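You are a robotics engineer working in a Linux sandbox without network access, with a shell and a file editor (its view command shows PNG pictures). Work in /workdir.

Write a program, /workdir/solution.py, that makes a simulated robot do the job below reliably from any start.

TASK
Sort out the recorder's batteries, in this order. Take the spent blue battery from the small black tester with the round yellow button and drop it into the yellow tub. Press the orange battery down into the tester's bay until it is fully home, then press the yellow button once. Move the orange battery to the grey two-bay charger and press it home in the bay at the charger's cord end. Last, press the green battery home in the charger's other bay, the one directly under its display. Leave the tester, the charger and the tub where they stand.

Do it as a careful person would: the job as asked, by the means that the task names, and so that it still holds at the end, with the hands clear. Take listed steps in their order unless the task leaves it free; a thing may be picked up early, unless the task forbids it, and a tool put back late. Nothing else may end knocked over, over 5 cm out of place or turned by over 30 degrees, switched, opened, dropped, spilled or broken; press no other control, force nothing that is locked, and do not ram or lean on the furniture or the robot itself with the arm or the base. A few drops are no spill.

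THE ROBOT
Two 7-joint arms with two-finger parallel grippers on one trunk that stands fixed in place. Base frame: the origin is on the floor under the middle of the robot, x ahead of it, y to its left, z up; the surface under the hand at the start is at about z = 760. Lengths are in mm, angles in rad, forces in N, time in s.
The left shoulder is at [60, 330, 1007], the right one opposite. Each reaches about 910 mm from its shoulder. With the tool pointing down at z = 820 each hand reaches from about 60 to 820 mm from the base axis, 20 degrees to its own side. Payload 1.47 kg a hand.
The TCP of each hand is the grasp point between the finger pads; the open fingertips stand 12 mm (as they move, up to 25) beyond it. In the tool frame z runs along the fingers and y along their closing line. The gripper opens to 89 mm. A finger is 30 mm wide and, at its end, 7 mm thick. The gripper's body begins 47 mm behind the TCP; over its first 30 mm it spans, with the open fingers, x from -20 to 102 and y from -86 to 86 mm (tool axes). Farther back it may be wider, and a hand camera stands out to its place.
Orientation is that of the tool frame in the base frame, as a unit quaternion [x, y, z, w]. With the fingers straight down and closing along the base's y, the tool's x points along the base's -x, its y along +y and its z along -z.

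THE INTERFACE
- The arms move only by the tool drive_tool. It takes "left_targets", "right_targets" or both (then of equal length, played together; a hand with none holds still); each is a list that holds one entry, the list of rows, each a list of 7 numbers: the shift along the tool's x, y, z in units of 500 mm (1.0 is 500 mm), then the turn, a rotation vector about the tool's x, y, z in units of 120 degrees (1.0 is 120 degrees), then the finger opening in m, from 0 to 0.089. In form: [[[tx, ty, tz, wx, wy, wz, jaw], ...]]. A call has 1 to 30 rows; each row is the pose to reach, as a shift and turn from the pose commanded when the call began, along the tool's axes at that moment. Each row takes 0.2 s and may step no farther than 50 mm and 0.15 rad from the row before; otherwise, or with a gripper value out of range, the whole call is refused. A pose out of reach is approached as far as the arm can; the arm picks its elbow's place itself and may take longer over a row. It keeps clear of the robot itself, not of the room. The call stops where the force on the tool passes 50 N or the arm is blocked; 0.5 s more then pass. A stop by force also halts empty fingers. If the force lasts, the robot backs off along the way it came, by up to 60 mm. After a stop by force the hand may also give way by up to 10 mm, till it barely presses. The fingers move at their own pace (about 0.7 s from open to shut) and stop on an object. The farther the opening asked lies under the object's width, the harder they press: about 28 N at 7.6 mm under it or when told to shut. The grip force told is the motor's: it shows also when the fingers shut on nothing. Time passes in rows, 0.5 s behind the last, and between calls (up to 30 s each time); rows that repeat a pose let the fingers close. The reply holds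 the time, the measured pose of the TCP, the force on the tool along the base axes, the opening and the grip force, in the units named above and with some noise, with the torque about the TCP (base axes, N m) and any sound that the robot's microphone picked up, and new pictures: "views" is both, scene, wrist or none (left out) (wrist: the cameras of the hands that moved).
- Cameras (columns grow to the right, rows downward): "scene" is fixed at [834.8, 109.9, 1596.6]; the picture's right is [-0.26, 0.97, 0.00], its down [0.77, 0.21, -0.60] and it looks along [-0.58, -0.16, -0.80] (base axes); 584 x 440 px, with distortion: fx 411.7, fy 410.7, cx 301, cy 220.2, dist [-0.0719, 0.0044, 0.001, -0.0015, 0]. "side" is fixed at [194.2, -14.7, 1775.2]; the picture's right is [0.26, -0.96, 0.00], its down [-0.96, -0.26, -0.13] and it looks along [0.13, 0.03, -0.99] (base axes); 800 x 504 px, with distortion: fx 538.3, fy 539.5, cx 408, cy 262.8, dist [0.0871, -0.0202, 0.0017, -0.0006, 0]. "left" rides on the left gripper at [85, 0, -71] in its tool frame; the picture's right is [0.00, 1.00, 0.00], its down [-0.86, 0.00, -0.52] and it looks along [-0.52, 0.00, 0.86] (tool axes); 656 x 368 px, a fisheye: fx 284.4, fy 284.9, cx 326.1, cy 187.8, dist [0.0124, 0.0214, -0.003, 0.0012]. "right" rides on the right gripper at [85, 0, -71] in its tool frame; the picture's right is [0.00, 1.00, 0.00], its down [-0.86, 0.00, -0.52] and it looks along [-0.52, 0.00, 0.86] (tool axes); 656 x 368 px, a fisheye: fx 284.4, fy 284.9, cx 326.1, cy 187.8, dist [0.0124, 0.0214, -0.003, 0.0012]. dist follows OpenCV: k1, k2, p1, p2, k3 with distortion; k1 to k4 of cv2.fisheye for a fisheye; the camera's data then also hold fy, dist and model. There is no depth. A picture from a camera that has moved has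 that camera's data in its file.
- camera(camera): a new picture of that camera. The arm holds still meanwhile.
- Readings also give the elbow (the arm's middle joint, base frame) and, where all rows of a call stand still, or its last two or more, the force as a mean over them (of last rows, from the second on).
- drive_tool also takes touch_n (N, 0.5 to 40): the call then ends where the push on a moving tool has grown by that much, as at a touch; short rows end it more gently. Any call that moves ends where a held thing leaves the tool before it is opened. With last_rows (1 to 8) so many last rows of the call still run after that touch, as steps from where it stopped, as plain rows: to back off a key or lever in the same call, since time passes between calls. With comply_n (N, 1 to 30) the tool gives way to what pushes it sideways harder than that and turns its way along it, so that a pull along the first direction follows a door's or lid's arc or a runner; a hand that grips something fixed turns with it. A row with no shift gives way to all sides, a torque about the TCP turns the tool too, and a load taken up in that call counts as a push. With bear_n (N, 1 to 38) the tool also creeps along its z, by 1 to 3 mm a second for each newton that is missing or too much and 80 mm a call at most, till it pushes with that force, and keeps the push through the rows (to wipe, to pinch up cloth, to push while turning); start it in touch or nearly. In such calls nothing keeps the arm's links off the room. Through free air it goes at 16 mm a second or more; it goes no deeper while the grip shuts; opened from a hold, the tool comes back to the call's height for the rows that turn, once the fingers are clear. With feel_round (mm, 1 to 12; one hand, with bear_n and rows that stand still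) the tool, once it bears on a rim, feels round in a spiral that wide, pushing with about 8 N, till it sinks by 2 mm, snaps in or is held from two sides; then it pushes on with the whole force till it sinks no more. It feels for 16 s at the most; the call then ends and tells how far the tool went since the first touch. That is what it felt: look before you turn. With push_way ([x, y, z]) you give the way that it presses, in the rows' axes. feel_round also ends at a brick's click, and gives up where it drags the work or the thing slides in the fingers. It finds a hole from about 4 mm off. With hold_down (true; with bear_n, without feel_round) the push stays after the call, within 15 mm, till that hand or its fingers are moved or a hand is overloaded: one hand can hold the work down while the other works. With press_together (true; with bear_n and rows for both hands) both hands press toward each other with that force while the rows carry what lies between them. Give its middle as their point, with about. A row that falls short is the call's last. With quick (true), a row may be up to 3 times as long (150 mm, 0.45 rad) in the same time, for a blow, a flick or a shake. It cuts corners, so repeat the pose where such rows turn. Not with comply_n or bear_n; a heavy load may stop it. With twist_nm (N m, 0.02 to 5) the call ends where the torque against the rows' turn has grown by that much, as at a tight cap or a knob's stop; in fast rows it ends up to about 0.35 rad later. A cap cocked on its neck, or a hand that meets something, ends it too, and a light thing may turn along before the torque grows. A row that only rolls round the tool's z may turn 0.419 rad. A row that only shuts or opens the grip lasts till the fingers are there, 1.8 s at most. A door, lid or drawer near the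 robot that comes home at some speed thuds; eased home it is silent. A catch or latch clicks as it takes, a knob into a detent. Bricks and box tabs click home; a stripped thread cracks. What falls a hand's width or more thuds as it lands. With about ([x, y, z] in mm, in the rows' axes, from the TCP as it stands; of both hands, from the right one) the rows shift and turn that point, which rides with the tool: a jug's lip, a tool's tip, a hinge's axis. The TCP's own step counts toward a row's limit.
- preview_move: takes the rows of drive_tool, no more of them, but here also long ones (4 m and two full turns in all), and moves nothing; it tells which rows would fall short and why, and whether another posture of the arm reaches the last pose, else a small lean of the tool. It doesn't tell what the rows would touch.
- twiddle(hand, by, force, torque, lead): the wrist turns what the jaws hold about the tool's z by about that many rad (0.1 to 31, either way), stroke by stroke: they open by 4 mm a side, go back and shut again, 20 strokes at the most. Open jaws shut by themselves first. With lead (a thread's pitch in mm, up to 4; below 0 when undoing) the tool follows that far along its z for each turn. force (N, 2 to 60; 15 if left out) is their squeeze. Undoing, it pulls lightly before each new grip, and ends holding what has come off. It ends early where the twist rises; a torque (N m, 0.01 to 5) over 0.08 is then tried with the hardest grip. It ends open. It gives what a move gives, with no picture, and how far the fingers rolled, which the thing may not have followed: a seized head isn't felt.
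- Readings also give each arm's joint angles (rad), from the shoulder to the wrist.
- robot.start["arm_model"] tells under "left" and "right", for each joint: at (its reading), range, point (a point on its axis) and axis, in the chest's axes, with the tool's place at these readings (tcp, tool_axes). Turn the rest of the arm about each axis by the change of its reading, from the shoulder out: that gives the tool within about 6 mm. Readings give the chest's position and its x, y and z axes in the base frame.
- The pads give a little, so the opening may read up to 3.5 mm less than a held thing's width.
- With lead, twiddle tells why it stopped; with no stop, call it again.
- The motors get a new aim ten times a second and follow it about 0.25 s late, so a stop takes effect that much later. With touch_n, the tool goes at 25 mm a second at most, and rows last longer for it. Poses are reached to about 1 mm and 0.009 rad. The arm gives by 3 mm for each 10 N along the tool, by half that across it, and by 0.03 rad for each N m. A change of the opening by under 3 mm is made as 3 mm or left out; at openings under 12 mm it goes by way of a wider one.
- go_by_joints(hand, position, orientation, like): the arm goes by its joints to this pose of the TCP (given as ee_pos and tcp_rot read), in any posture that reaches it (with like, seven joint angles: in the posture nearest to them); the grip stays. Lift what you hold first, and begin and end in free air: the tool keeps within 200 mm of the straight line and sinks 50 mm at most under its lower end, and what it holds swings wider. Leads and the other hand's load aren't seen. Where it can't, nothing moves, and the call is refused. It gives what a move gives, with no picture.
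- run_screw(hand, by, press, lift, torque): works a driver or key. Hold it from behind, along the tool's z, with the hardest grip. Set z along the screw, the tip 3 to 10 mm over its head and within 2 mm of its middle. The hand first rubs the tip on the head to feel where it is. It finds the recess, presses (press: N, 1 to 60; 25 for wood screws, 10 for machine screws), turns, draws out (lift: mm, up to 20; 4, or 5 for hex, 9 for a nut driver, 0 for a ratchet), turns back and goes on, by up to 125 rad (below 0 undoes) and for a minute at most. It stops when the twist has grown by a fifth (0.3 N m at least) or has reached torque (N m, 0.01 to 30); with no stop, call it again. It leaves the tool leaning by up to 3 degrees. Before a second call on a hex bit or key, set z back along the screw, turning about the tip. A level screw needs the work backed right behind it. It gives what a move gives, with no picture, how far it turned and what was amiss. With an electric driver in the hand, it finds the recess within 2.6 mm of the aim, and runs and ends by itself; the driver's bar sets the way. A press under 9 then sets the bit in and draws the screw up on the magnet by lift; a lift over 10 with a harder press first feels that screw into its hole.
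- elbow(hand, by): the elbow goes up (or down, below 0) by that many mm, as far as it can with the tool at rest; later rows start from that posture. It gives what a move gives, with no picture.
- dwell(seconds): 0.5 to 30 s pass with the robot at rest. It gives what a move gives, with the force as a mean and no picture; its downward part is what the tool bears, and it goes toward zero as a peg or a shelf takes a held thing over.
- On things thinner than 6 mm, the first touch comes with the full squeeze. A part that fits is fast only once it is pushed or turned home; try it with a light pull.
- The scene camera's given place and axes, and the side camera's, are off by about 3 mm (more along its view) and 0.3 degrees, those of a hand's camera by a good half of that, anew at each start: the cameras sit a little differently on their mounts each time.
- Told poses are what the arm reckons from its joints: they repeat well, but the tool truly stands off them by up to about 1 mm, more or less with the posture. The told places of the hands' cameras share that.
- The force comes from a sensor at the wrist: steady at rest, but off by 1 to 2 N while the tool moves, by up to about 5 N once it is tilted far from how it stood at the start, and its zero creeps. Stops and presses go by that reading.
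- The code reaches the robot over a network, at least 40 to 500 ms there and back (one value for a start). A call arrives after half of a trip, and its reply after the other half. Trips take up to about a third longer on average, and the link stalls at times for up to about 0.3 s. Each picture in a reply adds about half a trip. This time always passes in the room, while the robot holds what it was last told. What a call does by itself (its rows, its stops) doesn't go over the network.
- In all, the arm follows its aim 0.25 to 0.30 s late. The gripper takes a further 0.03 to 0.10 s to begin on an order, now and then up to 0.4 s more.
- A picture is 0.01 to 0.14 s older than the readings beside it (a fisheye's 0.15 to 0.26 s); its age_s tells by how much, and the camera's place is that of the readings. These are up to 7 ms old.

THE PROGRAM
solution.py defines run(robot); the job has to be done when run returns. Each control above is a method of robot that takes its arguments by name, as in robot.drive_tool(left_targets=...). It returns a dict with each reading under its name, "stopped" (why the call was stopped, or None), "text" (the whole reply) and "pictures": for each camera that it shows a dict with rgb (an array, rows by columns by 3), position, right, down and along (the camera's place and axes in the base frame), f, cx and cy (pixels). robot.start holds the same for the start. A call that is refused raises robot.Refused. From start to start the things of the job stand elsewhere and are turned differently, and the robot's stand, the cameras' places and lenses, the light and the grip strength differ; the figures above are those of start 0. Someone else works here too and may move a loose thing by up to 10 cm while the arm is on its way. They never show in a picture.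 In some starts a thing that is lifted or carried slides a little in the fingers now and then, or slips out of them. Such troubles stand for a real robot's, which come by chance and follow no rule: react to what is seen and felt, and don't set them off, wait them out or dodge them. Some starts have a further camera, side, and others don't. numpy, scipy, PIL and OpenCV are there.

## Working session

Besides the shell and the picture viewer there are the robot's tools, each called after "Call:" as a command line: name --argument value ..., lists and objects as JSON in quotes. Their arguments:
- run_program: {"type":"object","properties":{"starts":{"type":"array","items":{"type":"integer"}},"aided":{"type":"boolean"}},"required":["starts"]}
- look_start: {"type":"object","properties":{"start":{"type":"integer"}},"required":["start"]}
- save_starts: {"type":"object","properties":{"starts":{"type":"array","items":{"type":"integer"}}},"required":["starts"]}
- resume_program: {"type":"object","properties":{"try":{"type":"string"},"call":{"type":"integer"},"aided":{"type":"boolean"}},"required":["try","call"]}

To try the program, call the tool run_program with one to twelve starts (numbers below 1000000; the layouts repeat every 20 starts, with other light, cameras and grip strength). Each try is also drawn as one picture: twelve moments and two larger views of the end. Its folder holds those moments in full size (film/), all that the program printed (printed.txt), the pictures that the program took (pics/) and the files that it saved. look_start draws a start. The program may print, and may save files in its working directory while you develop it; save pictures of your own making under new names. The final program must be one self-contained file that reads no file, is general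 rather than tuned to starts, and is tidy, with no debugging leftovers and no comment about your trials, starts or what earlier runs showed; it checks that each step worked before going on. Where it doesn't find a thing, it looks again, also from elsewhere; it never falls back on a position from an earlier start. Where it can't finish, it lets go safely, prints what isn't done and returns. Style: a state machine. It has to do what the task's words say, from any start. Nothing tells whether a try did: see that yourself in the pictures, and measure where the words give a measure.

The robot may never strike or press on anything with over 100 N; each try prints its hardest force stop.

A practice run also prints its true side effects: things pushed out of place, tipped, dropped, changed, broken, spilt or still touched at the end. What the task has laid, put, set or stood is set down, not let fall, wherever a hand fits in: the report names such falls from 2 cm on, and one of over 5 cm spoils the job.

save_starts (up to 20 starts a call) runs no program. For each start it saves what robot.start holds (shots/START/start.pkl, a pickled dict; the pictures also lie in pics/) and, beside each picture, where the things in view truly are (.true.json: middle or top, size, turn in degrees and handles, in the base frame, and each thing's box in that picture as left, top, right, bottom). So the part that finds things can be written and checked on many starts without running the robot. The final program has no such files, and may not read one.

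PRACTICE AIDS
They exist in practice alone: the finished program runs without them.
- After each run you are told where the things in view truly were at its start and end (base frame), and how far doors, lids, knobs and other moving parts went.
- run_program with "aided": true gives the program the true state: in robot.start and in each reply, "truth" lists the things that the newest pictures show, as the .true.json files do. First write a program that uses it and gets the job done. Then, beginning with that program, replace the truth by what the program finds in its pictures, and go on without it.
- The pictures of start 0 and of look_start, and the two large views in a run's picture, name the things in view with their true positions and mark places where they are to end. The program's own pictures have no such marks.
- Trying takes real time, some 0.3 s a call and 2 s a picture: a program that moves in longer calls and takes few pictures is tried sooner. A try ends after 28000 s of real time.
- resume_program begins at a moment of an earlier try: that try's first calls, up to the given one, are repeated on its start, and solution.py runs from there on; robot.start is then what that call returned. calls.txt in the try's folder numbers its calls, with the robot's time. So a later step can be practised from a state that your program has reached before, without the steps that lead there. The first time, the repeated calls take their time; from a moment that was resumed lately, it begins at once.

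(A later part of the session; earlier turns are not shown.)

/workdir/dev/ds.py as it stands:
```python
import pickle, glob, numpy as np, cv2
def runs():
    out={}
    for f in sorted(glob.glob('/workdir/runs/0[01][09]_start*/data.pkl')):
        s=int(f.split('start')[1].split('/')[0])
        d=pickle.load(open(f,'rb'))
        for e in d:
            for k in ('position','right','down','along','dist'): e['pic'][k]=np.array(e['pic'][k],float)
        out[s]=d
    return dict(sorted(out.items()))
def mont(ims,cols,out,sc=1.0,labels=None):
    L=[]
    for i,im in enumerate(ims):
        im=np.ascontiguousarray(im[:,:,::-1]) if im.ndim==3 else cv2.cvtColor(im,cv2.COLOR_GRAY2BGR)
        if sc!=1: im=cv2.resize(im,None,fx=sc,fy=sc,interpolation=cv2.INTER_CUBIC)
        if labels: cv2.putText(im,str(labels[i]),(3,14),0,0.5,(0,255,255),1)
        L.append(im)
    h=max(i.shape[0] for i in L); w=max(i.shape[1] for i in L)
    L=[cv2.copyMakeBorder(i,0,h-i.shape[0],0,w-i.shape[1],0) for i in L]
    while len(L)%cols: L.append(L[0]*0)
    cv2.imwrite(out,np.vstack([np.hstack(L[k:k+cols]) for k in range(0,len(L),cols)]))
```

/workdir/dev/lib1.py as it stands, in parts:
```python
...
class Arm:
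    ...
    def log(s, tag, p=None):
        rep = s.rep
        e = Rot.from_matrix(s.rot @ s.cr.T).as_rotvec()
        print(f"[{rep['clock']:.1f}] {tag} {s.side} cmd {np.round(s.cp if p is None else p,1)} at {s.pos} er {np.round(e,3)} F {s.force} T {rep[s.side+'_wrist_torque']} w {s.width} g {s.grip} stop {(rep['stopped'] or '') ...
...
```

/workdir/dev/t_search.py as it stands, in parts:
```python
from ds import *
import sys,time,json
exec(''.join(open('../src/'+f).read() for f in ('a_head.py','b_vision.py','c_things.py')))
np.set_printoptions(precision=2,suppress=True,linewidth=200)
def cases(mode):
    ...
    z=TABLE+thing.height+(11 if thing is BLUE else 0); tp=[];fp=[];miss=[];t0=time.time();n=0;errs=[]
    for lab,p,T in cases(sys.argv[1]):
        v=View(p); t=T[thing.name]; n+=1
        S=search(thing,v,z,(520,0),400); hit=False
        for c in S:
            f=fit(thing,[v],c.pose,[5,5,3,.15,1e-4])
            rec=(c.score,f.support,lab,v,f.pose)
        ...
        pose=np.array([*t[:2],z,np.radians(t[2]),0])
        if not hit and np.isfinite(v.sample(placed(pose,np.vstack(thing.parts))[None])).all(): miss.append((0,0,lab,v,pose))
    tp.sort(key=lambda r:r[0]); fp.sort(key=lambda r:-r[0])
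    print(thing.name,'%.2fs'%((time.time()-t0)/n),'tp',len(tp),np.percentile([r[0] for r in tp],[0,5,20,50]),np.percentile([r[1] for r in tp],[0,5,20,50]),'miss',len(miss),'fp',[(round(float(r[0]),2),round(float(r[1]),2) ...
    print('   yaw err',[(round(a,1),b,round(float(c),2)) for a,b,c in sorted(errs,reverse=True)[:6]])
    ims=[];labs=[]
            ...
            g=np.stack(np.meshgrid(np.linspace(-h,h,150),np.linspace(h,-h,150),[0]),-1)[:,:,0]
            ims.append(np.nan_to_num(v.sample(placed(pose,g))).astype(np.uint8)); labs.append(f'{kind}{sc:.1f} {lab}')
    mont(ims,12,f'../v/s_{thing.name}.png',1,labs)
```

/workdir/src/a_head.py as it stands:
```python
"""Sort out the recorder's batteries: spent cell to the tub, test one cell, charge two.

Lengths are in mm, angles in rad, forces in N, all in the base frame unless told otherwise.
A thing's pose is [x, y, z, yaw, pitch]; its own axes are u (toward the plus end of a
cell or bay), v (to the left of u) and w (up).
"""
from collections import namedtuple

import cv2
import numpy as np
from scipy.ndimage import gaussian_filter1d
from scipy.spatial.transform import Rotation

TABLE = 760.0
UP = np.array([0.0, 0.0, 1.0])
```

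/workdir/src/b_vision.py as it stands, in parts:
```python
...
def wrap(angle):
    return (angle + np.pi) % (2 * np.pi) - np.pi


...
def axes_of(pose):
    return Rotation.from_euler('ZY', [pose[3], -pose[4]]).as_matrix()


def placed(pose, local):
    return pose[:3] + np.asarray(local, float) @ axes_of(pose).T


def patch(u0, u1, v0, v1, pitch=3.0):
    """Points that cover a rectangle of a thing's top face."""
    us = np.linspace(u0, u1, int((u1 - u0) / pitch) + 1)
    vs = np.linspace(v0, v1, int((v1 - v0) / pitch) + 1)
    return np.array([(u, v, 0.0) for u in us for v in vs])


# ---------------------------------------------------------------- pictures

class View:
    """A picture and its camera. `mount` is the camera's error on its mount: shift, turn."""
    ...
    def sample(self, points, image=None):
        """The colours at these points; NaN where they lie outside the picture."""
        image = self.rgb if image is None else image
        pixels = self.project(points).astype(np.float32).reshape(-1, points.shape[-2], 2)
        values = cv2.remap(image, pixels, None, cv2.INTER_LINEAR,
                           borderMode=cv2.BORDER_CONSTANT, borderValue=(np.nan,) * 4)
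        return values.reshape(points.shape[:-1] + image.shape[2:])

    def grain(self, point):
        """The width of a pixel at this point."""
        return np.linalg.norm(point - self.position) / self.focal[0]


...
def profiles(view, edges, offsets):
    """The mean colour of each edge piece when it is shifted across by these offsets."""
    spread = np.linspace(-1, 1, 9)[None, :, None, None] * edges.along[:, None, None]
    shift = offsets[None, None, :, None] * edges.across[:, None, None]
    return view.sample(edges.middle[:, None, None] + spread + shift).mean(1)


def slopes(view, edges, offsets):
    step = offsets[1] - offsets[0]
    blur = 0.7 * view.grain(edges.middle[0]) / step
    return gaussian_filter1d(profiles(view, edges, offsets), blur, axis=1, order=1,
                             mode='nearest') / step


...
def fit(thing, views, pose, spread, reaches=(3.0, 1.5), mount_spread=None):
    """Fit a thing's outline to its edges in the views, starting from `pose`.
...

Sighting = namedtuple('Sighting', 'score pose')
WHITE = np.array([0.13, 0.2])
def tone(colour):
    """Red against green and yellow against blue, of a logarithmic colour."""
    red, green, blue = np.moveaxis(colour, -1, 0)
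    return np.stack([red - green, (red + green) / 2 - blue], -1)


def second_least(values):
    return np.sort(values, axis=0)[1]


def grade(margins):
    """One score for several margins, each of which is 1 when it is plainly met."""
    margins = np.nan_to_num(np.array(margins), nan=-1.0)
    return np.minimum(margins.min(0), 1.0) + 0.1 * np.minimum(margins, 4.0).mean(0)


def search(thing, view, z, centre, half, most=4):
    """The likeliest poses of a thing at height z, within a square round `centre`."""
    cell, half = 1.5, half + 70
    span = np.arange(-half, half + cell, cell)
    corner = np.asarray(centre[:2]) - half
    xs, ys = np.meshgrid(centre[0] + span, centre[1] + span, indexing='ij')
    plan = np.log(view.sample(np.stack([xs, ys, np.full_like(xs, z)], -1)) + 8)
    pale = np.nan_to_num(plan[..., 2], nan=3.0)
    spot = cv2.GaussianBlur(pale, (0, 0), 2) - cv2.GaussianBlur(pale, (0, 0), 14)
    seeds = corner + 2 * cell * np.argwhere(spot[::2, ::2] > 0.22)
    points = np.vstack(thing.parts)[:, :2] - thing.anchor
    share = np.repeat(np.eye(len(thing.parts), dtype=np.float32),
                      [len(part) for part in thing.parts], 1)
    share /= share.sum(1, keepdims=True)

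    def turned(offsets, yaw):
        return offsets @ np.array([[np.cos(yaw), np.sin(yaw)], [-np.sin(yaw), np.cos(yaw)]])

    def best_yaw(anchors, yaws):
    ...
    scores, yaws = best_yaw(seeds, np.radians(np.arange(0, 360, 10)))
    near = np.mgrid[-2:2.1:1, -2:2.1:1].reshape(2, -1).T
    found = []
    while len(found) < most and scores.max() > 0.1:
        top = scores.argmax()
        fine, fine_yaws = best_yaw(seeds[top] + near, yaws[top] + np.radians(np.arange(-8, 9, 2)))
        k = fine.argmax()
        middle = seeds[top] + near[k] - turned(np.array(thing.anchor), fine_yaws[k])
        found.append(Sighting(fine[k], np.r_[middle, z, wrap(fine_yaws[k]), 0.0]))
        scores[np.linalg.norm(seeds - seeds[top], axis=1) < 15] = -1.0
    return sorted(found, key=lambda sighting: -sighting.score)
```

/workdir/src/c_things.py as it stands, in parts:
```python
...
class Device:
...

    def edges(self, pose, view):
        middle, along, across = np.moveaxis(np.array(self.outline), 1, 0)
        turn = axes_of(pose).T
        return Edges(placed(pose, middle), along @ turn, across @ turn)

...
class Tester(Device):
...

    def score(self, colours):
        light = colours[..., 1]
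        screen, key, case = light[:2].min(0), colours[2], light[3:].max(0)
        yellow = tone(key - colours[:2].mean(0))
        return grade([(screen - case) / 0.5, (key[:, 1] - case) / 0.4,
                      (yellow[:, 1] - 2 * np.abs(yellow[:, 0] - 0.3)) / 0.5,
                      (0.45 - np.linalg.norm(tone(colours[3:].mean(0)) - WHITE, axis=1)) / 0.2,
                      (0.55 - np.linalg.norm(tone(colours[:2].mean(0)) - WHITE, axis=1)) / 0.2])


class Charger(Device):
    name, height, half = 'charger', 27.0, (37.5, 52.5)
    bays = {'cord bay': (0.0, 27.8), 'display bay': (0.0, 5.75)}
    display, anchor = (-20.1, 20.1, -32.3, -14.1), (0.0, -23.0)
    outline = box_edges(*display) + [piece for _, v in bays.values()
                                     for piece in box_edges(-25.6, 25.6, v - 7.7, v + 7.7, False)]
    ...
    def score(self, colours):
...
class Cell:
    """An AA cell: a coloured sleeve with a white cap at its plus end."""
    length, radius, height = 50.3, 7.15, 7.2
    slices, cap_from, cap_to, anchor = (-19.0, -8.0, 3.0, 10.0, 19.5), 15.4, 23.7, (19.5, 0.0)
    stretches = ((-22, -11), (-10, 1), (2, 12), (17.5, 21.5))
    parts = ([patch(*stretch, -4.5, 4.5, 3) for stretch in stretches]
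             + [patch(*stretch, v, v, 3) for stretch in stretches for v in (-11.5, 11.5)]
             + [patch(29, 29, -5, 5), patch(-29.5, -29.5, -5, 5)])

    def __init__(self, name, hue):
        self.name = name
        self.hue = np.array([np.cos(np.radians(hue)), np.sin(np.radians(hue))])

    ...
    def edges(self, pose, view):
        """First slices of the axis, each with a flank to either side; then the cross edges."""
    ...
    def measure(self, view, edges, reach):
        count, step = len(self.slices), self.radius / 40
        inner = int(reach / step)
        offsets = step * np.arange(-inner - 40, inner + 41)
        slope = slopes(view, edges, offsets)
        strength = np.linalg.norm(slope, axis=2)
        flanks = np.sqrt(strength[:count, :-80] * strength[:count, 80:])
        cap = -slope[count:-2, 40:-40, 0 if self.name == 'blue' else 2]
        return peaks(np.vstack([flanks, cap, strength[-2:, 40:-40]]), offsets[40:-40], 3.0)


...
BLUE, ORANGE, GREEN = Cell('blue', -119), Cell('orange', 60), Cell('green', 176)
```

View /workdir/v/a.png

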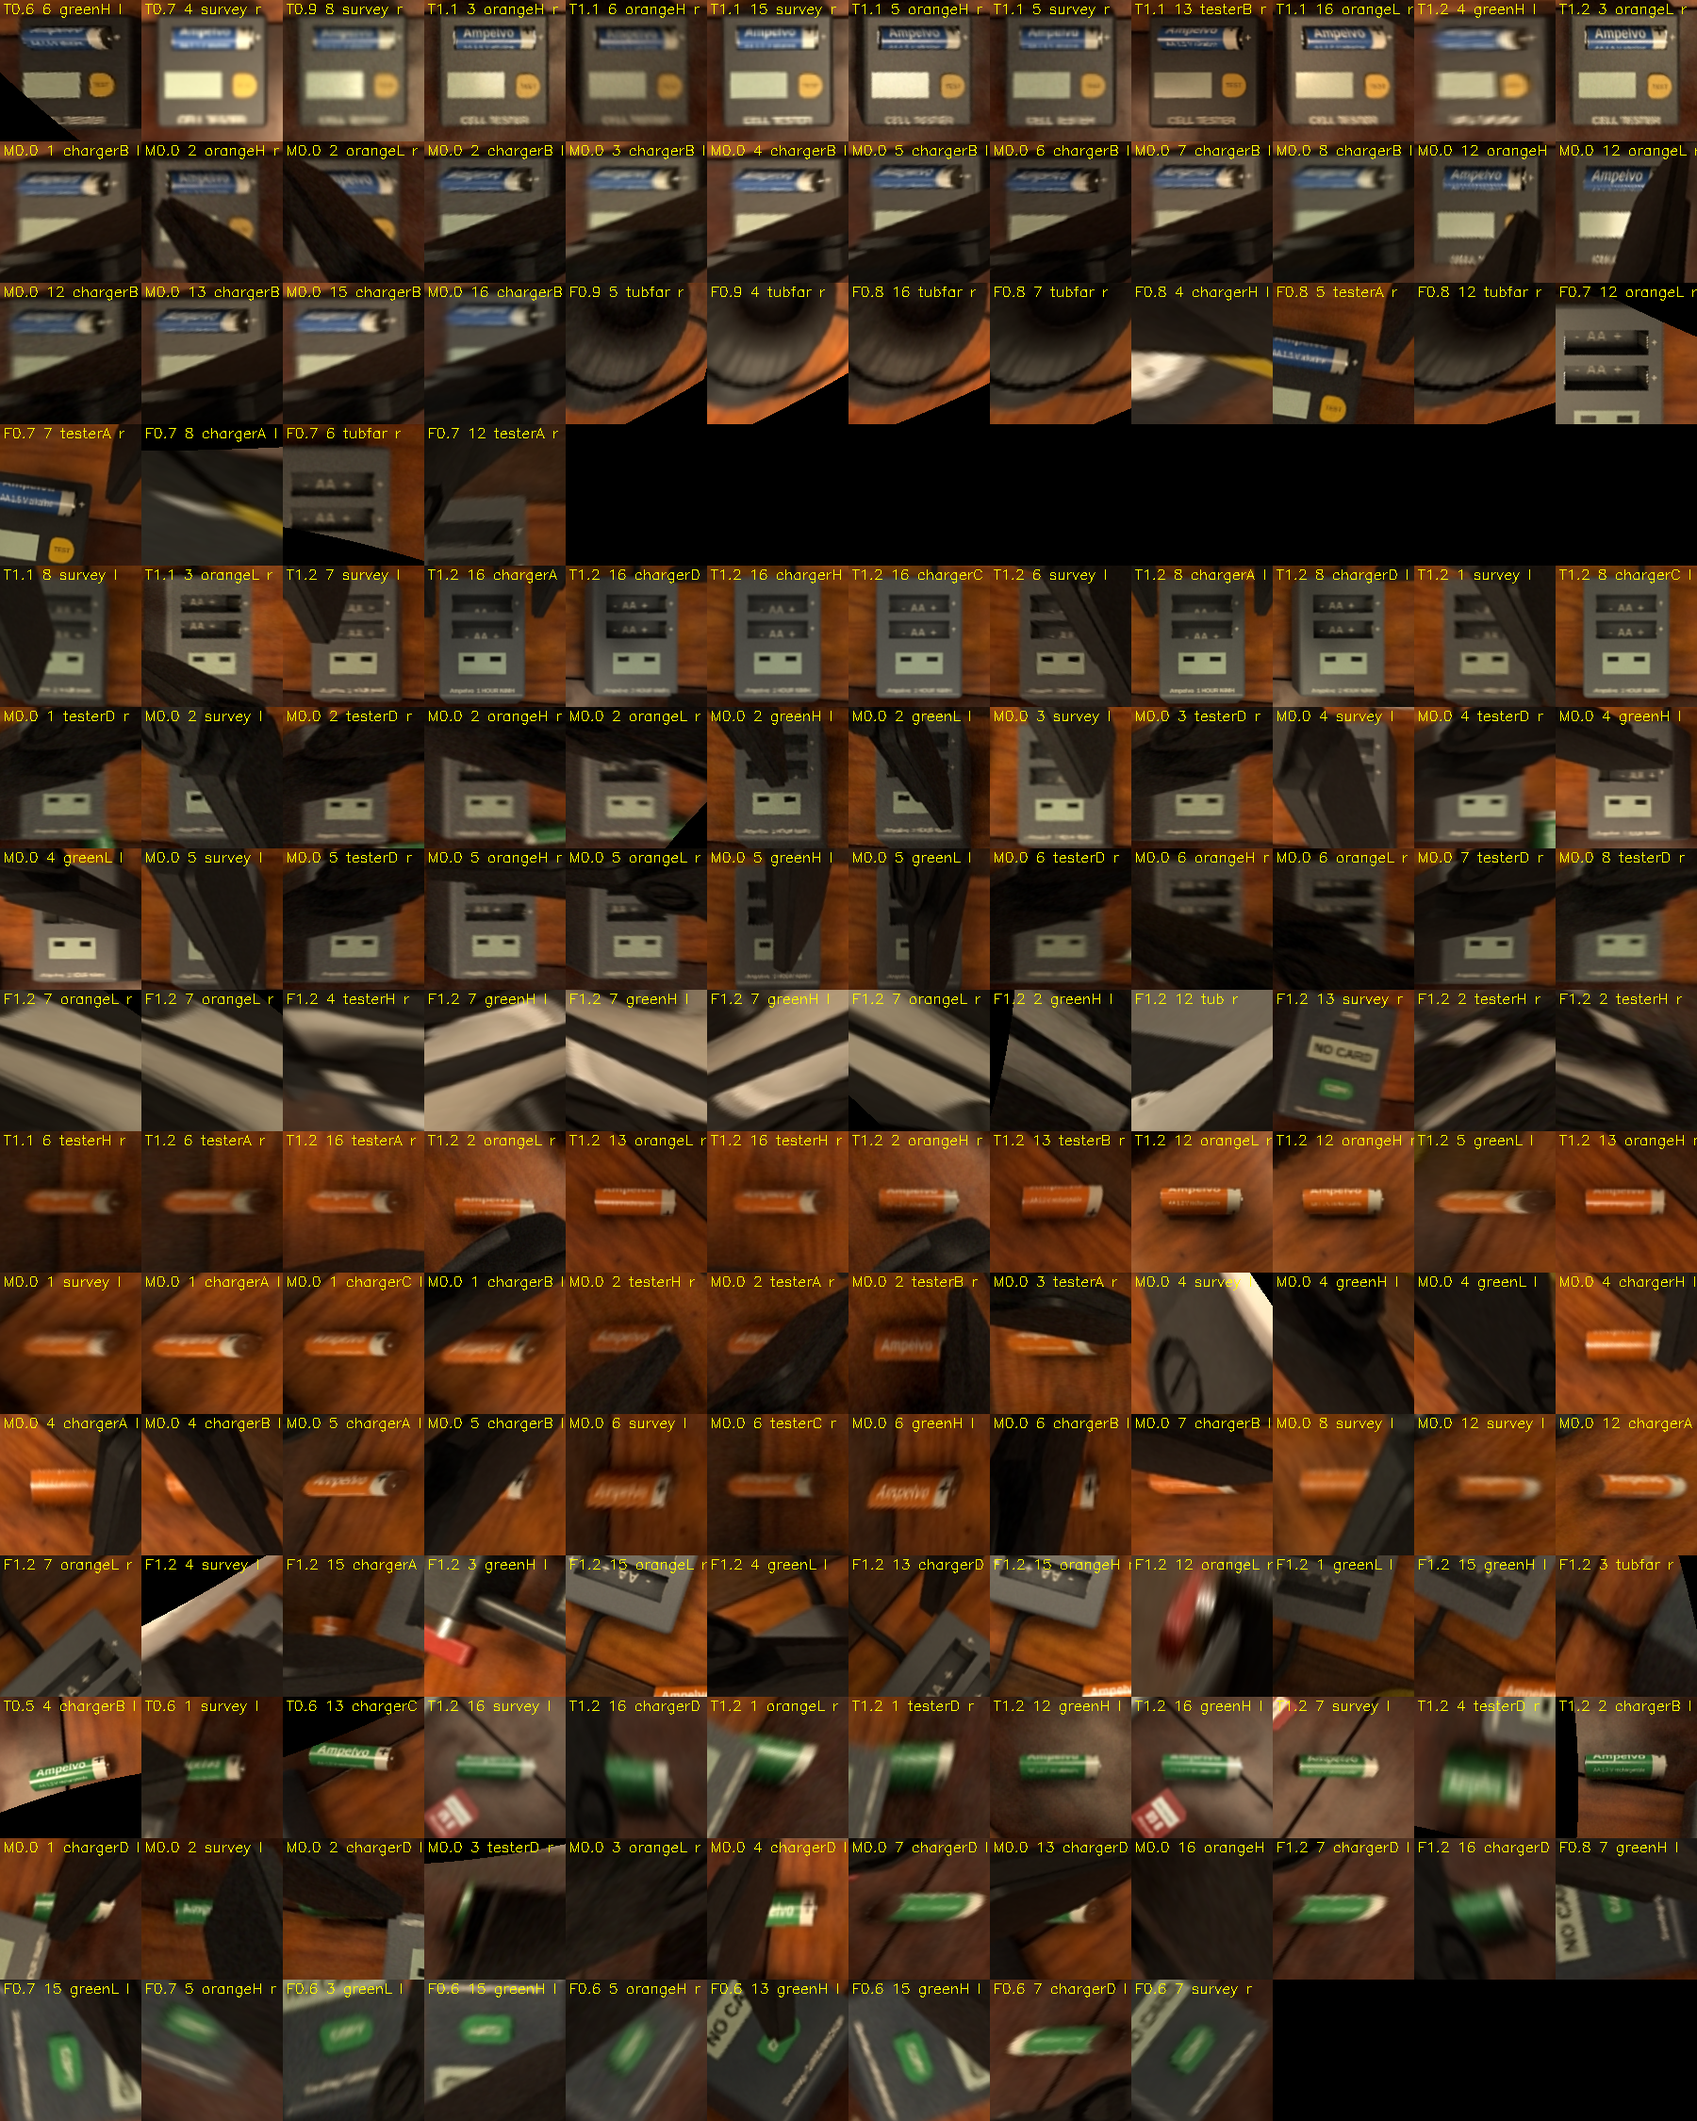

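```bash
cd /workdir/src && python - <<'E'
s=open('a_head.py').read()
s=s.replace("import gaussian_filter1d","import gaussian_filter1d, grey_opening")
open('a_head.py','w').write(s)
s=open('b_vision.py').read()
s=s.replace('''def slopes(view, edges, offsets):
    step = offsets[1] - offsets[0]
    blur = 0.7 * view.grain(edges.middle[0]) / step
    return gaussian_filter1d(profiles(view, edges, offsets), blur, axis=1, order=1,
                             mode='nearest') / step
''','''def slopes(view, edges, offsets, streak=0.0):
    """How fast the colour changes across each edge piece, leaving out bright streaks."""
    step = offsets[1] - offsets[0]
    colours = profiles(view, edges, offsets)
    colours = np.minimum(colours, grey_opening(colours, (1, int(streak / step) | 1, 1)))
    blur = 0.7 * view.grain(edges.middle[0]) / step
    return gaussian_filter1d(colours, blur, axis=1, order=1, mode='nearest') / step
''')
s=s.replace('''    seeds = corner + 2 * cell * np.argwhere(spot[::2, ::2] > 0.22)
''','''    steep = np.hypot(xs - view.position[0], ys - view.position[1]) < 1.2 * (view.position[2] - z)
    likely = ((spot > 0.22) & (spot > 0.6 * cv2.dilate(spot, np.ones((7, 7)))) & steep
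              & (np.linalg.norm(tone(plan) - WHITE, axis=2) < 0.6))
    seeds = corner + 2 * cell * np.argwhere(likely[::2, ::2])
''').replace("most=4","most=5")
open('b_vision.py','w').write(s)
s=open('c_things.py').read()
a=s.index("    def score(self, colours):\n        sleeve, cap"); b=s.index("    def edges(self, pose, view):\n        \"\"\"First")
s=s[:a]+'''    def score(self, colours):
        sleeve, cap = colours[:3], colours[3]
        tint = tone(sleeve - cap)
        pure = tint @ self.hue - 2.5 * np.abs(tint @ [-self.hue[1], self.hue[0]])
        shine = (sleeve.mean(0) - cap).max(1)
        rise = sleeve[[0, 0, 1, 1, 2, 2, 0]] - colours[[4, 5, 6, 7, 8, 9, 13]]
        flanks = np.maximum(rise.max(2), tone(rise) @ self.hue)
        return grade([pure.min(0) / 0.25, (1.45 - tint.mean(0) @ self.hue) / 0.35,
                      (shine + 0.75) / 0.3, (0.4 - shine) / 0.25,
                      (0.45 - np.linalg.norm(tone(cap) - WHITE, axis=1)) / 0.25,
                      second_least(cap[:, 2] - colours[10:13, :, 2]) / 0.5,
                      second_least(flanks[:6]) / 0.4, flanks[6] / 0.35,
                      (0.7 - np.ptp(sleeve.max(2), axis=0)) / 0.4])

'''+s[b:]
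s=s.replace("slope = slopes(view, edges, offsets)\n","slope = slopes(view, edges, offsets, streak=3.5)\n")
s=s.replace("""        flanks = np.sqrt(strength[:count, :-80] * strength[:count, 80:])
""","""        flanks = 2 / (1 / strength[:count, :-80] + 1 / strength[:count, 80:])
""").replace("strength = np.linalg.norm(slope, axis=2)","strength = np.linalg.norm(slope, axis=2) + 1e-6")
open('c_things.py','w').write(s)
E
cd ../dev && python - <<'E'
s=open('t_search.py').read()
s=s.replace("f=fit(thing,[v],c.pose,[5,5,3,.15,1e-4])","f=fit(thing,[v],c.pose,[5,5,3,.15,1e-4],(4,2.5,1.5))")
s=s.replace("if not hit and np.isfinite","if not hit and np.hypot(*(pose[:2]-v.position[:2]))<1.05*(v.position[2]-z) and np.isfinite")
s=s.replace("tp.sort(key=lambda r:r[0]); fp.sort(key=lambda r:-r[0])","tp.sort(key=lambda r:r[0]*r[1]); fp.sort(key=lambda r:-r[0]*r[1])")
s=s.replace("f'{kind}{sc:.1f} {lab}'","f'{kind}{sc:.1f} {su:.1f} {lab}'").replace("(round(a,1),b","(round(float(a),1),b")
s=s.replace("for lab,p,T in cases(sys.argv[1]):","for lab,p,T in list(cases(sys.argv[1]))[::int(os.environ.get('STEP',1))]:").replace("import sys,","import os,sys,")
open('t_search.py','w').write(s)
E
export OMP_NUM_THREADS=1 OPENBLAS_NUM_THREADS=1; time (timeout 500 python t_search.py hand blue green > /tmp/o1 2>&1 & timeout 500 python t_search.py hand orange >/tmp/o2 2>&1; wait); cat /tmp/o1 /tmp/o2; python -c "
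import cv2,numpy as np
cv2.imwrite('../v/a.png',np.vstack([cv2.imread(f'../v/s_{n}.png') for n in ('blue','orange','green')]))"
```

```text
green 0.33s tp 78 [0.52 1.19 1.23 1.25] [0.45 0.55 0.91 1.  ] miss 3 fp [(0.53, 0.45), (0.51, 0.45), (0.4, 0.55), (0.46, 0.45), (0.44, 0.45), (0.55, 0.36), (0.55, 0.36), (0.43, 0.45), (0.3, 0.64), (0.26, 0.73)]
   yaw err [(4.4, '4 chargerB l', 0.64), (3.4, '8 testerC r', 1.0), (3.2, '2 survey r', 1.0), (3.0, '8 testerH r', 1.0), (2.9, '1 testerH r', 0.91), (2.5, '8 survey r', 1.0)]
blue 0.28s tp 138 [1.17 1.18 1.19 1.22] [0.45 0.45 0.64 0.73] miss 1 fp [(0.89, 0.73), (0.87, 0.73), (0.96, 0.64), (0.92, 0.64), (0.9, 0.64), (0.89, 0.64), (0.89, 0.64), (0.88, 0.64), (0.88, 0.64), (0.88, 0.64)]
   yaw err [(6.8, '7 testerA r', 0.55), (4.5, '8 survey r', 0.82), (3.6, '16 orangeH r', 0.73), (3.5, '16 orangeL r', 0.64), (3.0, '13 orangeH r', 0.73), (2.5, '1 orangeL r', 0.73)]
orange 0.34s tp 120 [0.99 1.1  1.2  1.21] [0.27 0.45 0.91 1.  ] miss 5 fp [(1.16, 0.73), (1.15, 0.73), (1.05, 0.73), (1.16, 0.64), (1.16, 0.64), (1.01, 0.73), (1.15, 0.64), (1.14, 0.64), (1.14, 0.64), (1.13, 0.64)]
   yaw err [(16.7, '12 survey l', 0.27), (2.3, '13 chargerH l', 1.0), (2.2, '13 chargerC l', 1.0), (2.2, '2 orangeL r', 0.82), (2.0, '5 testerD r', 1.0), (1.7, '7 survey r', 1.0)]
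real	2m12.194s
user	3m17.509s
sys	0m11.231s
```

View /workdir/v/a.png

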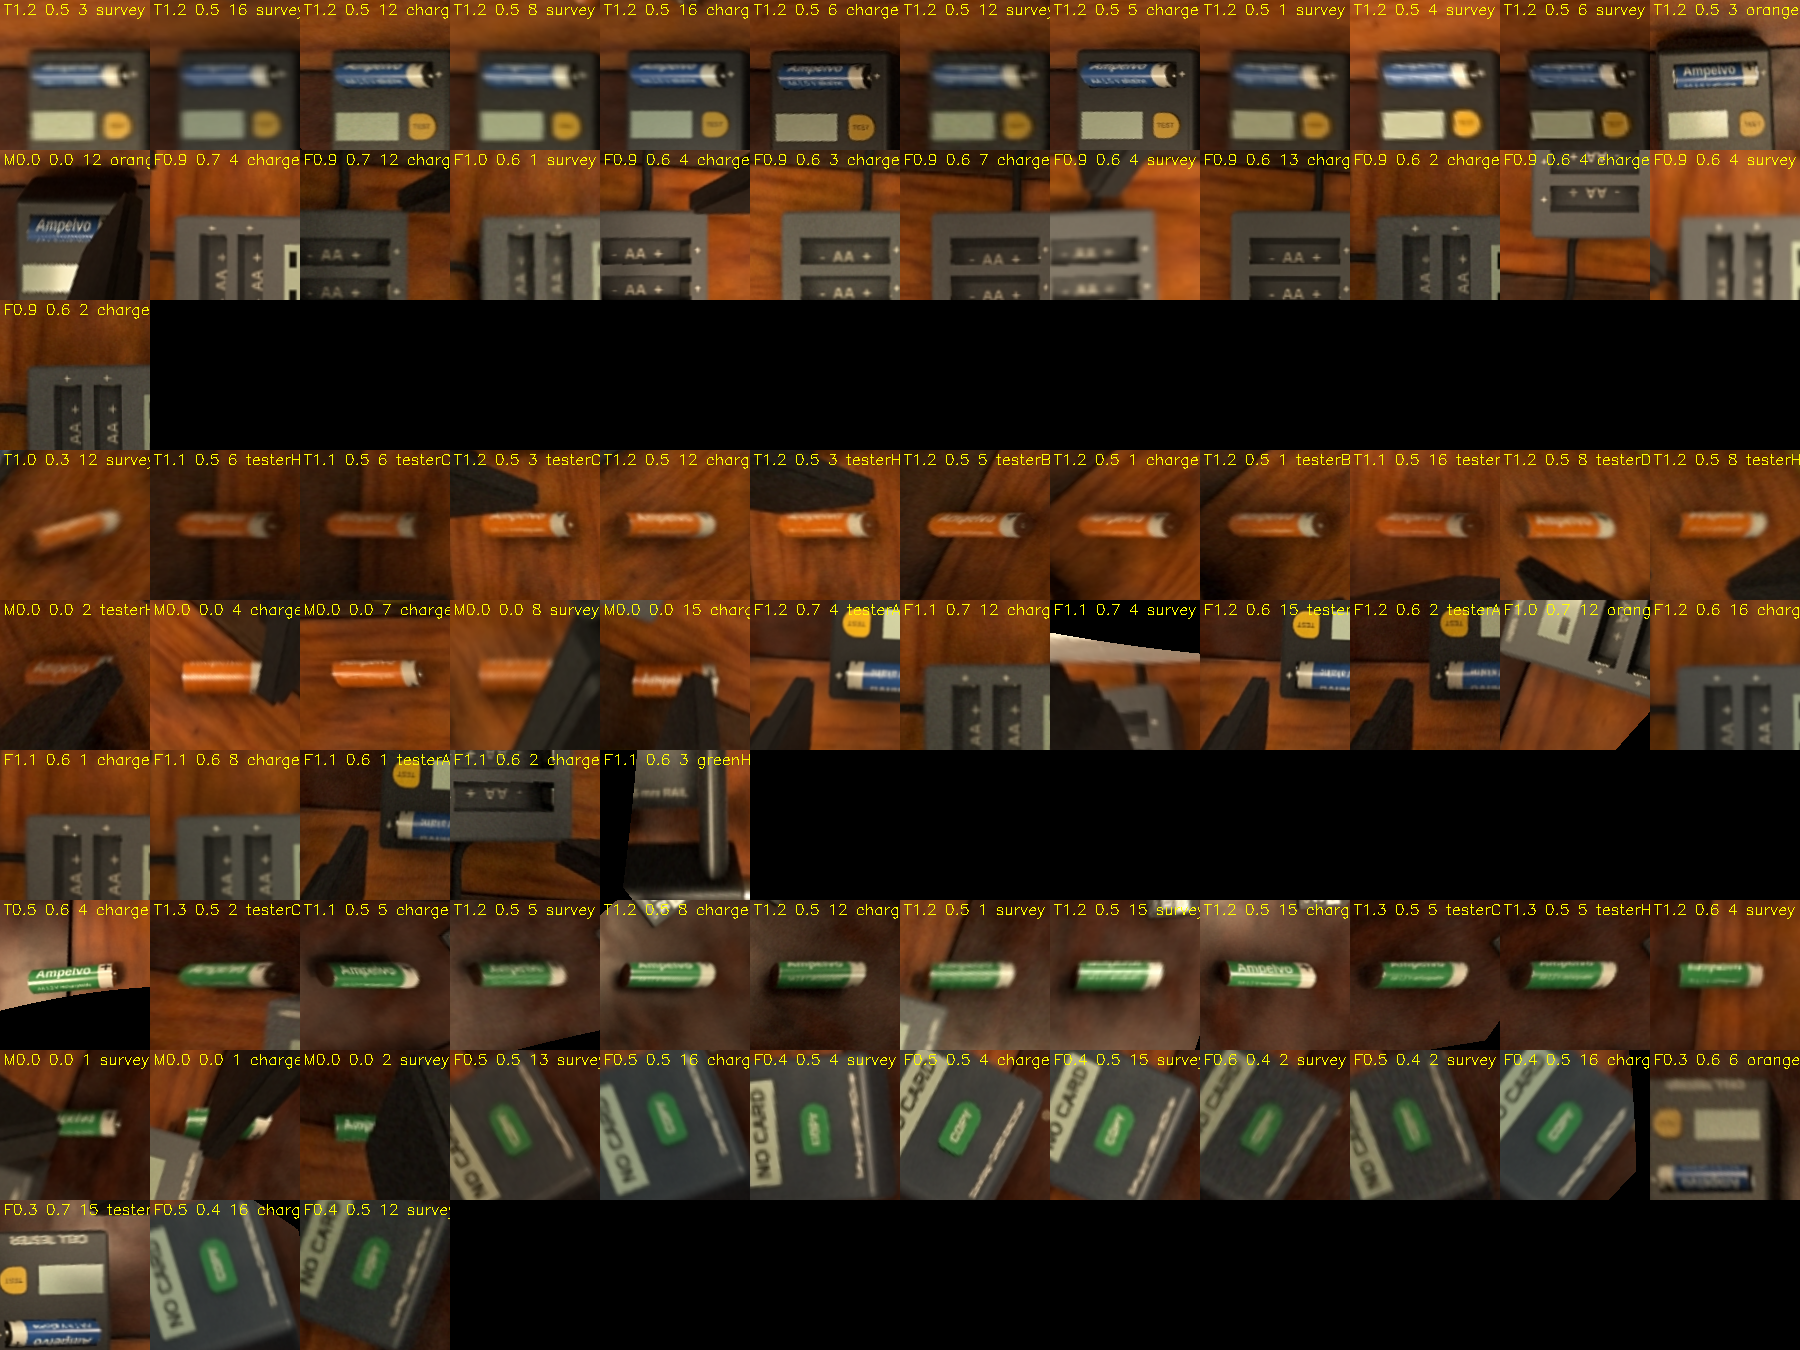

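```bash
cd /workdir/src && python - <<'E'
s=open('b_vision.py').read()
s=s.replace("Sighting = namedtuple('Sighting', 'score pose')","Sighting = namedtuple('Sighting', 'pose score support')")
s=s.replace('''def search(thing, view, z, centre, half, most=4):''','''def search(thing, view, z, centre, half, most=5):''')
s=s.replace('''        found.append(Sighting(fine[k], np.r_[middle, z, wrap(fine_yaws[k]), 0.0]))
''','''        found.append(np.r_[middle, z, wrap(fine_yaws[k]), 0.0])
''').replace('''    return sorted(found, key=lambda sighting: -sighting.score)
''','''    return found


def likeness(thing, view, pose):
    """How well the picture's colours agree with a thing at this pose; from 1 on, fully."""
    seeming = pose - thing.parallax(pose, view)
    colours = [np.log(view.sample(placed(seeming, part)[None])[0] + 8).mean(0)
               for part in thing.parts]
    return thing.score(np.array(colours)[:, None])[0]


def sightings(thing, view, z, centre, half):
    """The searched poses with their outlines fitted, the best first."""
    found = []
    for pose in search(thing, view, z, centre, half):
        fitted = fit(thing, [view], pose + thing.parallax(pose, view), thing.spread, (4, 2.5, 1.5))
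        found.append(Sighting(fitted.pose, likeness(thing, view, fitted.pose), fitted.support))
    return sorted(found, key=lambda seen: -seen.score * seen.support)
''')
open('b_vision.py','w').write(s)
s=open('c_things.py').read()
s=s.replace('''top face."""

    def edges''','''top face."""
    spread = (5, 5, 1.0, 0.15, 1e-4)

    def parallax(self, pose, view):
        return np.zeros(5)

    def edges''')
s=s.replace('''    def score(self, colours):
        sleeve, cap''','''    def parallax(self, pose, view):
        """How far the cell truly lies along its axis from where its top side makes it seem."""
        u, sight = axes_of(pose)[:, 0], view.position - pose[:3]
        return np.r_[u * 0.85 * self.radius * (sight @ u) / np.linalg.norm(np.cross(u, sight)), 0, 0]

    def score(self, colours):
        sleeve, cap''')
s=s.replace("    stretches = ((-22","    spread = (5, 5, 4, 0.15, 1e-4)\n    stretches = ((-22")
s=s.replace("""                      (shine + 0.75)""","""                      (tone(sleeve) - WHITE).min(0) @ self.hue / 0.2,
                      (shine + 0.75)""").replace("(tone(sleeve) - WHITE).min(0) @ self.hue / 0.2","((tone(sleeve) - WHITE) @ self.hue).min(0) / 0.2")
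open('c_things.py','w').write(s)
s=open('../dev/t_search.py').read()
s=s.replace("S=search(","S=sightings(").replace("f=fit(thing,[v],c.pose,[5,5,3,.15,1e-4],(4,2.5,1.5))","f=c")
open('../dev/t_search.py','w').write(s)
E
cd ../dev; export OMP_NUM_THREADS=1 OPENBLAS_NUM_THREADS=1; time (timeout 550 python t_search.py hand blue green tester > /tmp/o1 2>&1 & timeout 550 python t_search.py hand orange charger >/tmp/o2 2>&1; wait); cat /tmp/o1 /tmp/o2; python -c "
import cv2,numpy as np
cv2.imwrite('../v/a.png',np.vstack([cv2.imread(f'../v/s_{n}.png') for n in ('blue','orange','green')]))"
```

```text
tester 0.16s tp 105 [0.74 1.13 1.16 1.17] [1. 1. 1. 1.] miss 2 fp [(0.53, 0.62), (0.47, 0.69), (0.5, 0.62), (0.41, 0.75), (0.31, 0.88), (0.39, 0.69), (0.48, 0.56), (0.42, 0.62), (0.39, 0.62), (0.35, 0.69)]
   yaw err [(0.6, '7 testerA r', 1.0), (0.5, '16 orangeL r', 1.0), (0.5, '16 testerB r', 1.0), (0.5, '16 testerD r', 1.0), (0.4, '7 survey l', 1.0), (0.4, '16 testerA r', 1.0)]
green 0.32s tp 79 [-0.8   0.92  1.2   1.24] [0.82 0.91 1.   1.  ] miss 3 fp [(0.45, 0.36), (0.38, 0.36), (0.37, 0.36), (0.29, 0.45), (0.23, 0.55), (0.33, 0.36), (0.33, 0.36), (0.44, 0.27), (0.33, 0.36), (0.32, 0.36)]
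   yaw err [(3.4, '8 testerC r', 1.0), (3.2, '2 survey r', 1.0), (3.0, '8 testerH r', 1.0), (2.9, '1 testerH r', 0.91), (2.3, '8 survey r', 1.0), (2.2, '16 greenL l', 1.0)]
blue 0.29s tp 140 [-0.27  0.93  1.19  1.22] [0.18 0.73 0.91 1.  ] miss 0 fp [(0.65, 0.64), (0.56, 0.64), (0.69, 0.45), (0.73, 0.36), (0.42, 0.55), (0.54, 0.36), (0.6, 0.27), (0.3, 0.55), (0.34, 0.45), (0.28, 0.55)]
   yaw err [(10.0, '6 orangeL r', 0.36), (7.8, '12 orangeL r', 0.18), (2.8, '8 survey r', 0.73), (2.7, '13 orangeH r', 0.82), (2.3, '1 orangeL r', 0.82), (1.9, '5 chargerC l', 0.91)]
charger 0.26s tp 117 [-1.12  0.96  1.21  1.22] [0.31 0.85 0.9  0.95] miss 10 fp [(1.15, 0.48), (1.16, 0.38), (1.13, 0.33), (1.16, 0.31), (1.08, 0.33), (1.14, 0.31), (1.12, 0.31), (0.9, 0.38), (1.02, 0.33), (0.88, 0.38)]
   yaw err [(11.6, '16 survey l', 0.31), (6.5, '1 tubfar r', 0.45), (0.6, '5 chargerD l', 0.98), (0.5, '12 chargerB l', 1.0), (0.4, '5 chargerA l', 0.93), (0.4, '7 survey r', 1.0)]
orange 0.33s tp 121 [-0.22  0.06  0.68  1.04] [0.64 0.91 1.   1.  ] miss 4 fp [(1.17, 0.45), (1.17, 0.45), (1.13, 0.45), (0.91, 0.55), (1.07, 0.45), (1.07, 0.45), (1.07, 0.45), (0.99, 0.45), (0.82, 0.55), (0.99, 0.45)]
   yaw err [(2.3, '13 chargerH l', 1.0), (2.2, '13 chargerC l', 1.0), (2.1, '5 testerD r', 1.0), (2.0, '2 orangeL r', 0.64), (1.8, '7 survey r', 1.0), (1.7, '2 survey r', 1.0)]
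real	2m47.874s
user	4m45.211s
sys	0m12.167s
```

```bash
cd /workdir/dev && cat > t_marg.py <<'E'
from t_search import *
import t_search as ts
last={}
g0=ts.grade
def g(m): last['m']=np.array(m)[:,0]; return g0(m)
ts.grade=g
import sys
thing={'orange':ORANGE,'green':GREEN,'blue':BLUE}[sys.argv[1]]
M=[];ims=[];labs=[]
for lab,p,T in cases('hand'):
    v=View(p); t=T[thing.name]; z=TABLE+thing.height+(11 if thing is BLUE else 0)
    pose=np.array([*t[:2],z,np.radians(t[2]),0])
    if np.hypot(*(pose[:2]-v.position[:2]))>1.05*(v.position[2]-z): continue
    f=fit(thing,[v],pose,thing.spread,(5,3,1.5))
    if f.support<.8: continue
    sc=likeness(thing,v,f.pose); M.append(last['m'])
    if sc<0.8:
        print(lab,round(sc,2),last['m'])
        gg=np.stack(np.meshgrid(np.linspace(-45,45,225),np.linspace(25,-25,125),[0]),-1)[:,:,0]
        im=np.nan_to_num(v.sample(placed(f.pose-thing.parallax(f.pose,v),gg))).astype(np.uint8)
        for q in np.vstack(thing.parts): im[int((25-q[1])*2.5),int((q[0]+45)*2.5)]=(0,255,255)
        ims.append(im); labs.append(lab)
print(np.nanpercentile(M,[0,5,25,50],axis=0))
mont(ims[:32],8,'../v/a.png',1,labs)
E
python t_marg.py orange
```

```text
1 testerH r 0.72 [3.85 0.49 6.75 2.08 2.1  1.27 3.94 1.43 2.28 1.25]
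1 testerC r 0.66 [3.71 0.43 6.98 2.07 2.11 1.25 4.56 2.   2.42 1.08]
1 testerD r 0.79 [3.58 0.57 6.49 2.12 2.06 1.39 4.44 1.57 2.07 1.03]
1 orangeH r 0.57 [3.51 0.33 6.9  2.35 1.79 1.35 4.02 1.85 2.96 1.41]
1 orangeL r -0.09 [ 3.56 -0.31  8.01  2.02  2.18  1.37  4.69  1.6   2.81  1.07]
3 testerC r 0.65 [3.2  0.44 7.02 2.67 1.4  1.15 4.19 1.88 1.3  1.67]
3 tubfar r 0.68 [3.5  0.46 6.68 2.46 1.65 1.23 3.61 1.3  2.15 1.73]
3 orangeH r 0.34 [3.6  0.13 7.22 2.44 1.67 1.23 3.33 1.09 2.06 1.7 ]
3 orangeL r -0.16 [ 3.77 -0.37  8.09  2.4   1.73  1.23  3.29  1.13  1.81  1.72]
4 testerC r 0.72 [3.08 0.5  7.14 2.35 1.77 1.02 3.26 1.47 2.63 1.61]
4 testerB r 0.79 [3.24 0.57 6.57 2.38 1.75 1.29 3.5  1.19 1.96 1.63]
4 orangeL r 0.77 [2.97 0.54 6.48 2.69 1.37 1.41 3.98 1.65 2.41 1.68]
4 chargerH l -0.22 [ 2.81  1.06  5.95  4.19 -0.42  1.02  2.46  1.5   2.32  1.54]
5 testerC r 0.68 [3.47 0.44 6.98 2.37 1.75 1.14 4.07 2.1  2.56 1.7 ]
5 orangeH r 0.58 [3.3  0.34 6.8  2.47 1.63 1.4  4.11 1.75 4.16 1.67]
5 orangeL r 0.19 [ 3.55 -0.05  7.74  2.11  2.07  1.37  3.99  1.5   4.02  1.27]
6 orangeL r 0.25 [4.11 0.02 7.63 2.29 1.85 1.15 3.58 1.19 3.58 1.64]
7 testerC r 0.76 [3.33 0.54 6.62 2.39 1.74 1.35 3.99 1.51 2.28 1.58]
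7 testerB r 0.51 [3.7  0.29 7.11 2.5  1.6  1.34 4.35 1.59 1.69 1.7 ]
7 orangeH r 0.46 [3.68 0.23 7.04 2.5  1.6  1.35 3.84 1.64 2.31 1.72]
7 orangeL r 0.06 [ 3.68 -0.16  7.85  2.53  1.57  1.35  3.98  1.6   2.34  1.71]
7 chargerH l 0.68 [3.58 0.45 7.13 2.65 1.42 1.13 3.97 1.75 1.98 1.63]
7 chargerC l 0.61 [3.5  0.38 7.14 2.58 1.5  1.18 3.75 1.59 2.02 1.7 ]
8 testerB r 0.5 [3.75 0.29 7.32 2.37 1.75 1.15 3.44 1.32 1.33 1.67]
8 orangeL r 0.74 [3.66 0.53 6.46 2.65 1.41 1.31 3.48 1.33 1.39 1.66]
8 chargerH l 0.78 [3.67 0.57 6.71 2.56 1.53 1.31 3.51 1.17 1.34 1.68]
12 orangeH r 0.5 [3.76 0.29 7.33 2.6  1.49 1.09 2.96 1.41 1.6  1.69]
12 orangeL r 0.55 [4.03 0.36 7.31 2.58 1.51 1.04 1.8  1.55 1.46 1.44]
13 testerC r 0.57 [3.47 0.35 8.29 2.23 1.92 0.44 3.32 1.45 2.38 1.56]
13 testerB r 0.73 [3.7  0.52 7.45 2.4  1.72 0.7  3.5  1.2  1.96 1.59]
13 orangeL r 0.53 [3.65 0.31 7.73 2.75 1.3  0.85 3.81 1.62 1.89 1.66]
15 chargerH l -0.43 [ 1.49  2.22  2.77  3.44  0.48  1.3   1.85  1.81  3.7  -0.62]
16 testerD r -0.15 [ 3.75 -0.35  8.62  2.57  1.51  0.98  3.1   1.59  1.25  1.7 ]
16 orangeH r 0.69 [3.59 0.48 6.76 2.41 1.7  1.09 2.66 1.53 2.57 1.67]
16 orangeL r 0.08 [ 3.94 -0.13  7.47  2.18  1.98  1.12  2.46  1.29  2.12  1.58]
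[[ 1.49 -0.37  2.77  2.02 -0.42  0.44  1.26  0.71  1.16 -0.62]
 [ 2.34 -0.05  4.07  2.13  0.93  0.85  2.46  1.17  1.32  1.27]
 [ 2.82  0.5   5.13  2.47  1.23  1.04  3.29  1.47  1.87  1.61]
 [ 3.16  0.92  5.98  2.59  1.49  1.19  3.57  1.65  2.28  1.68]]
```

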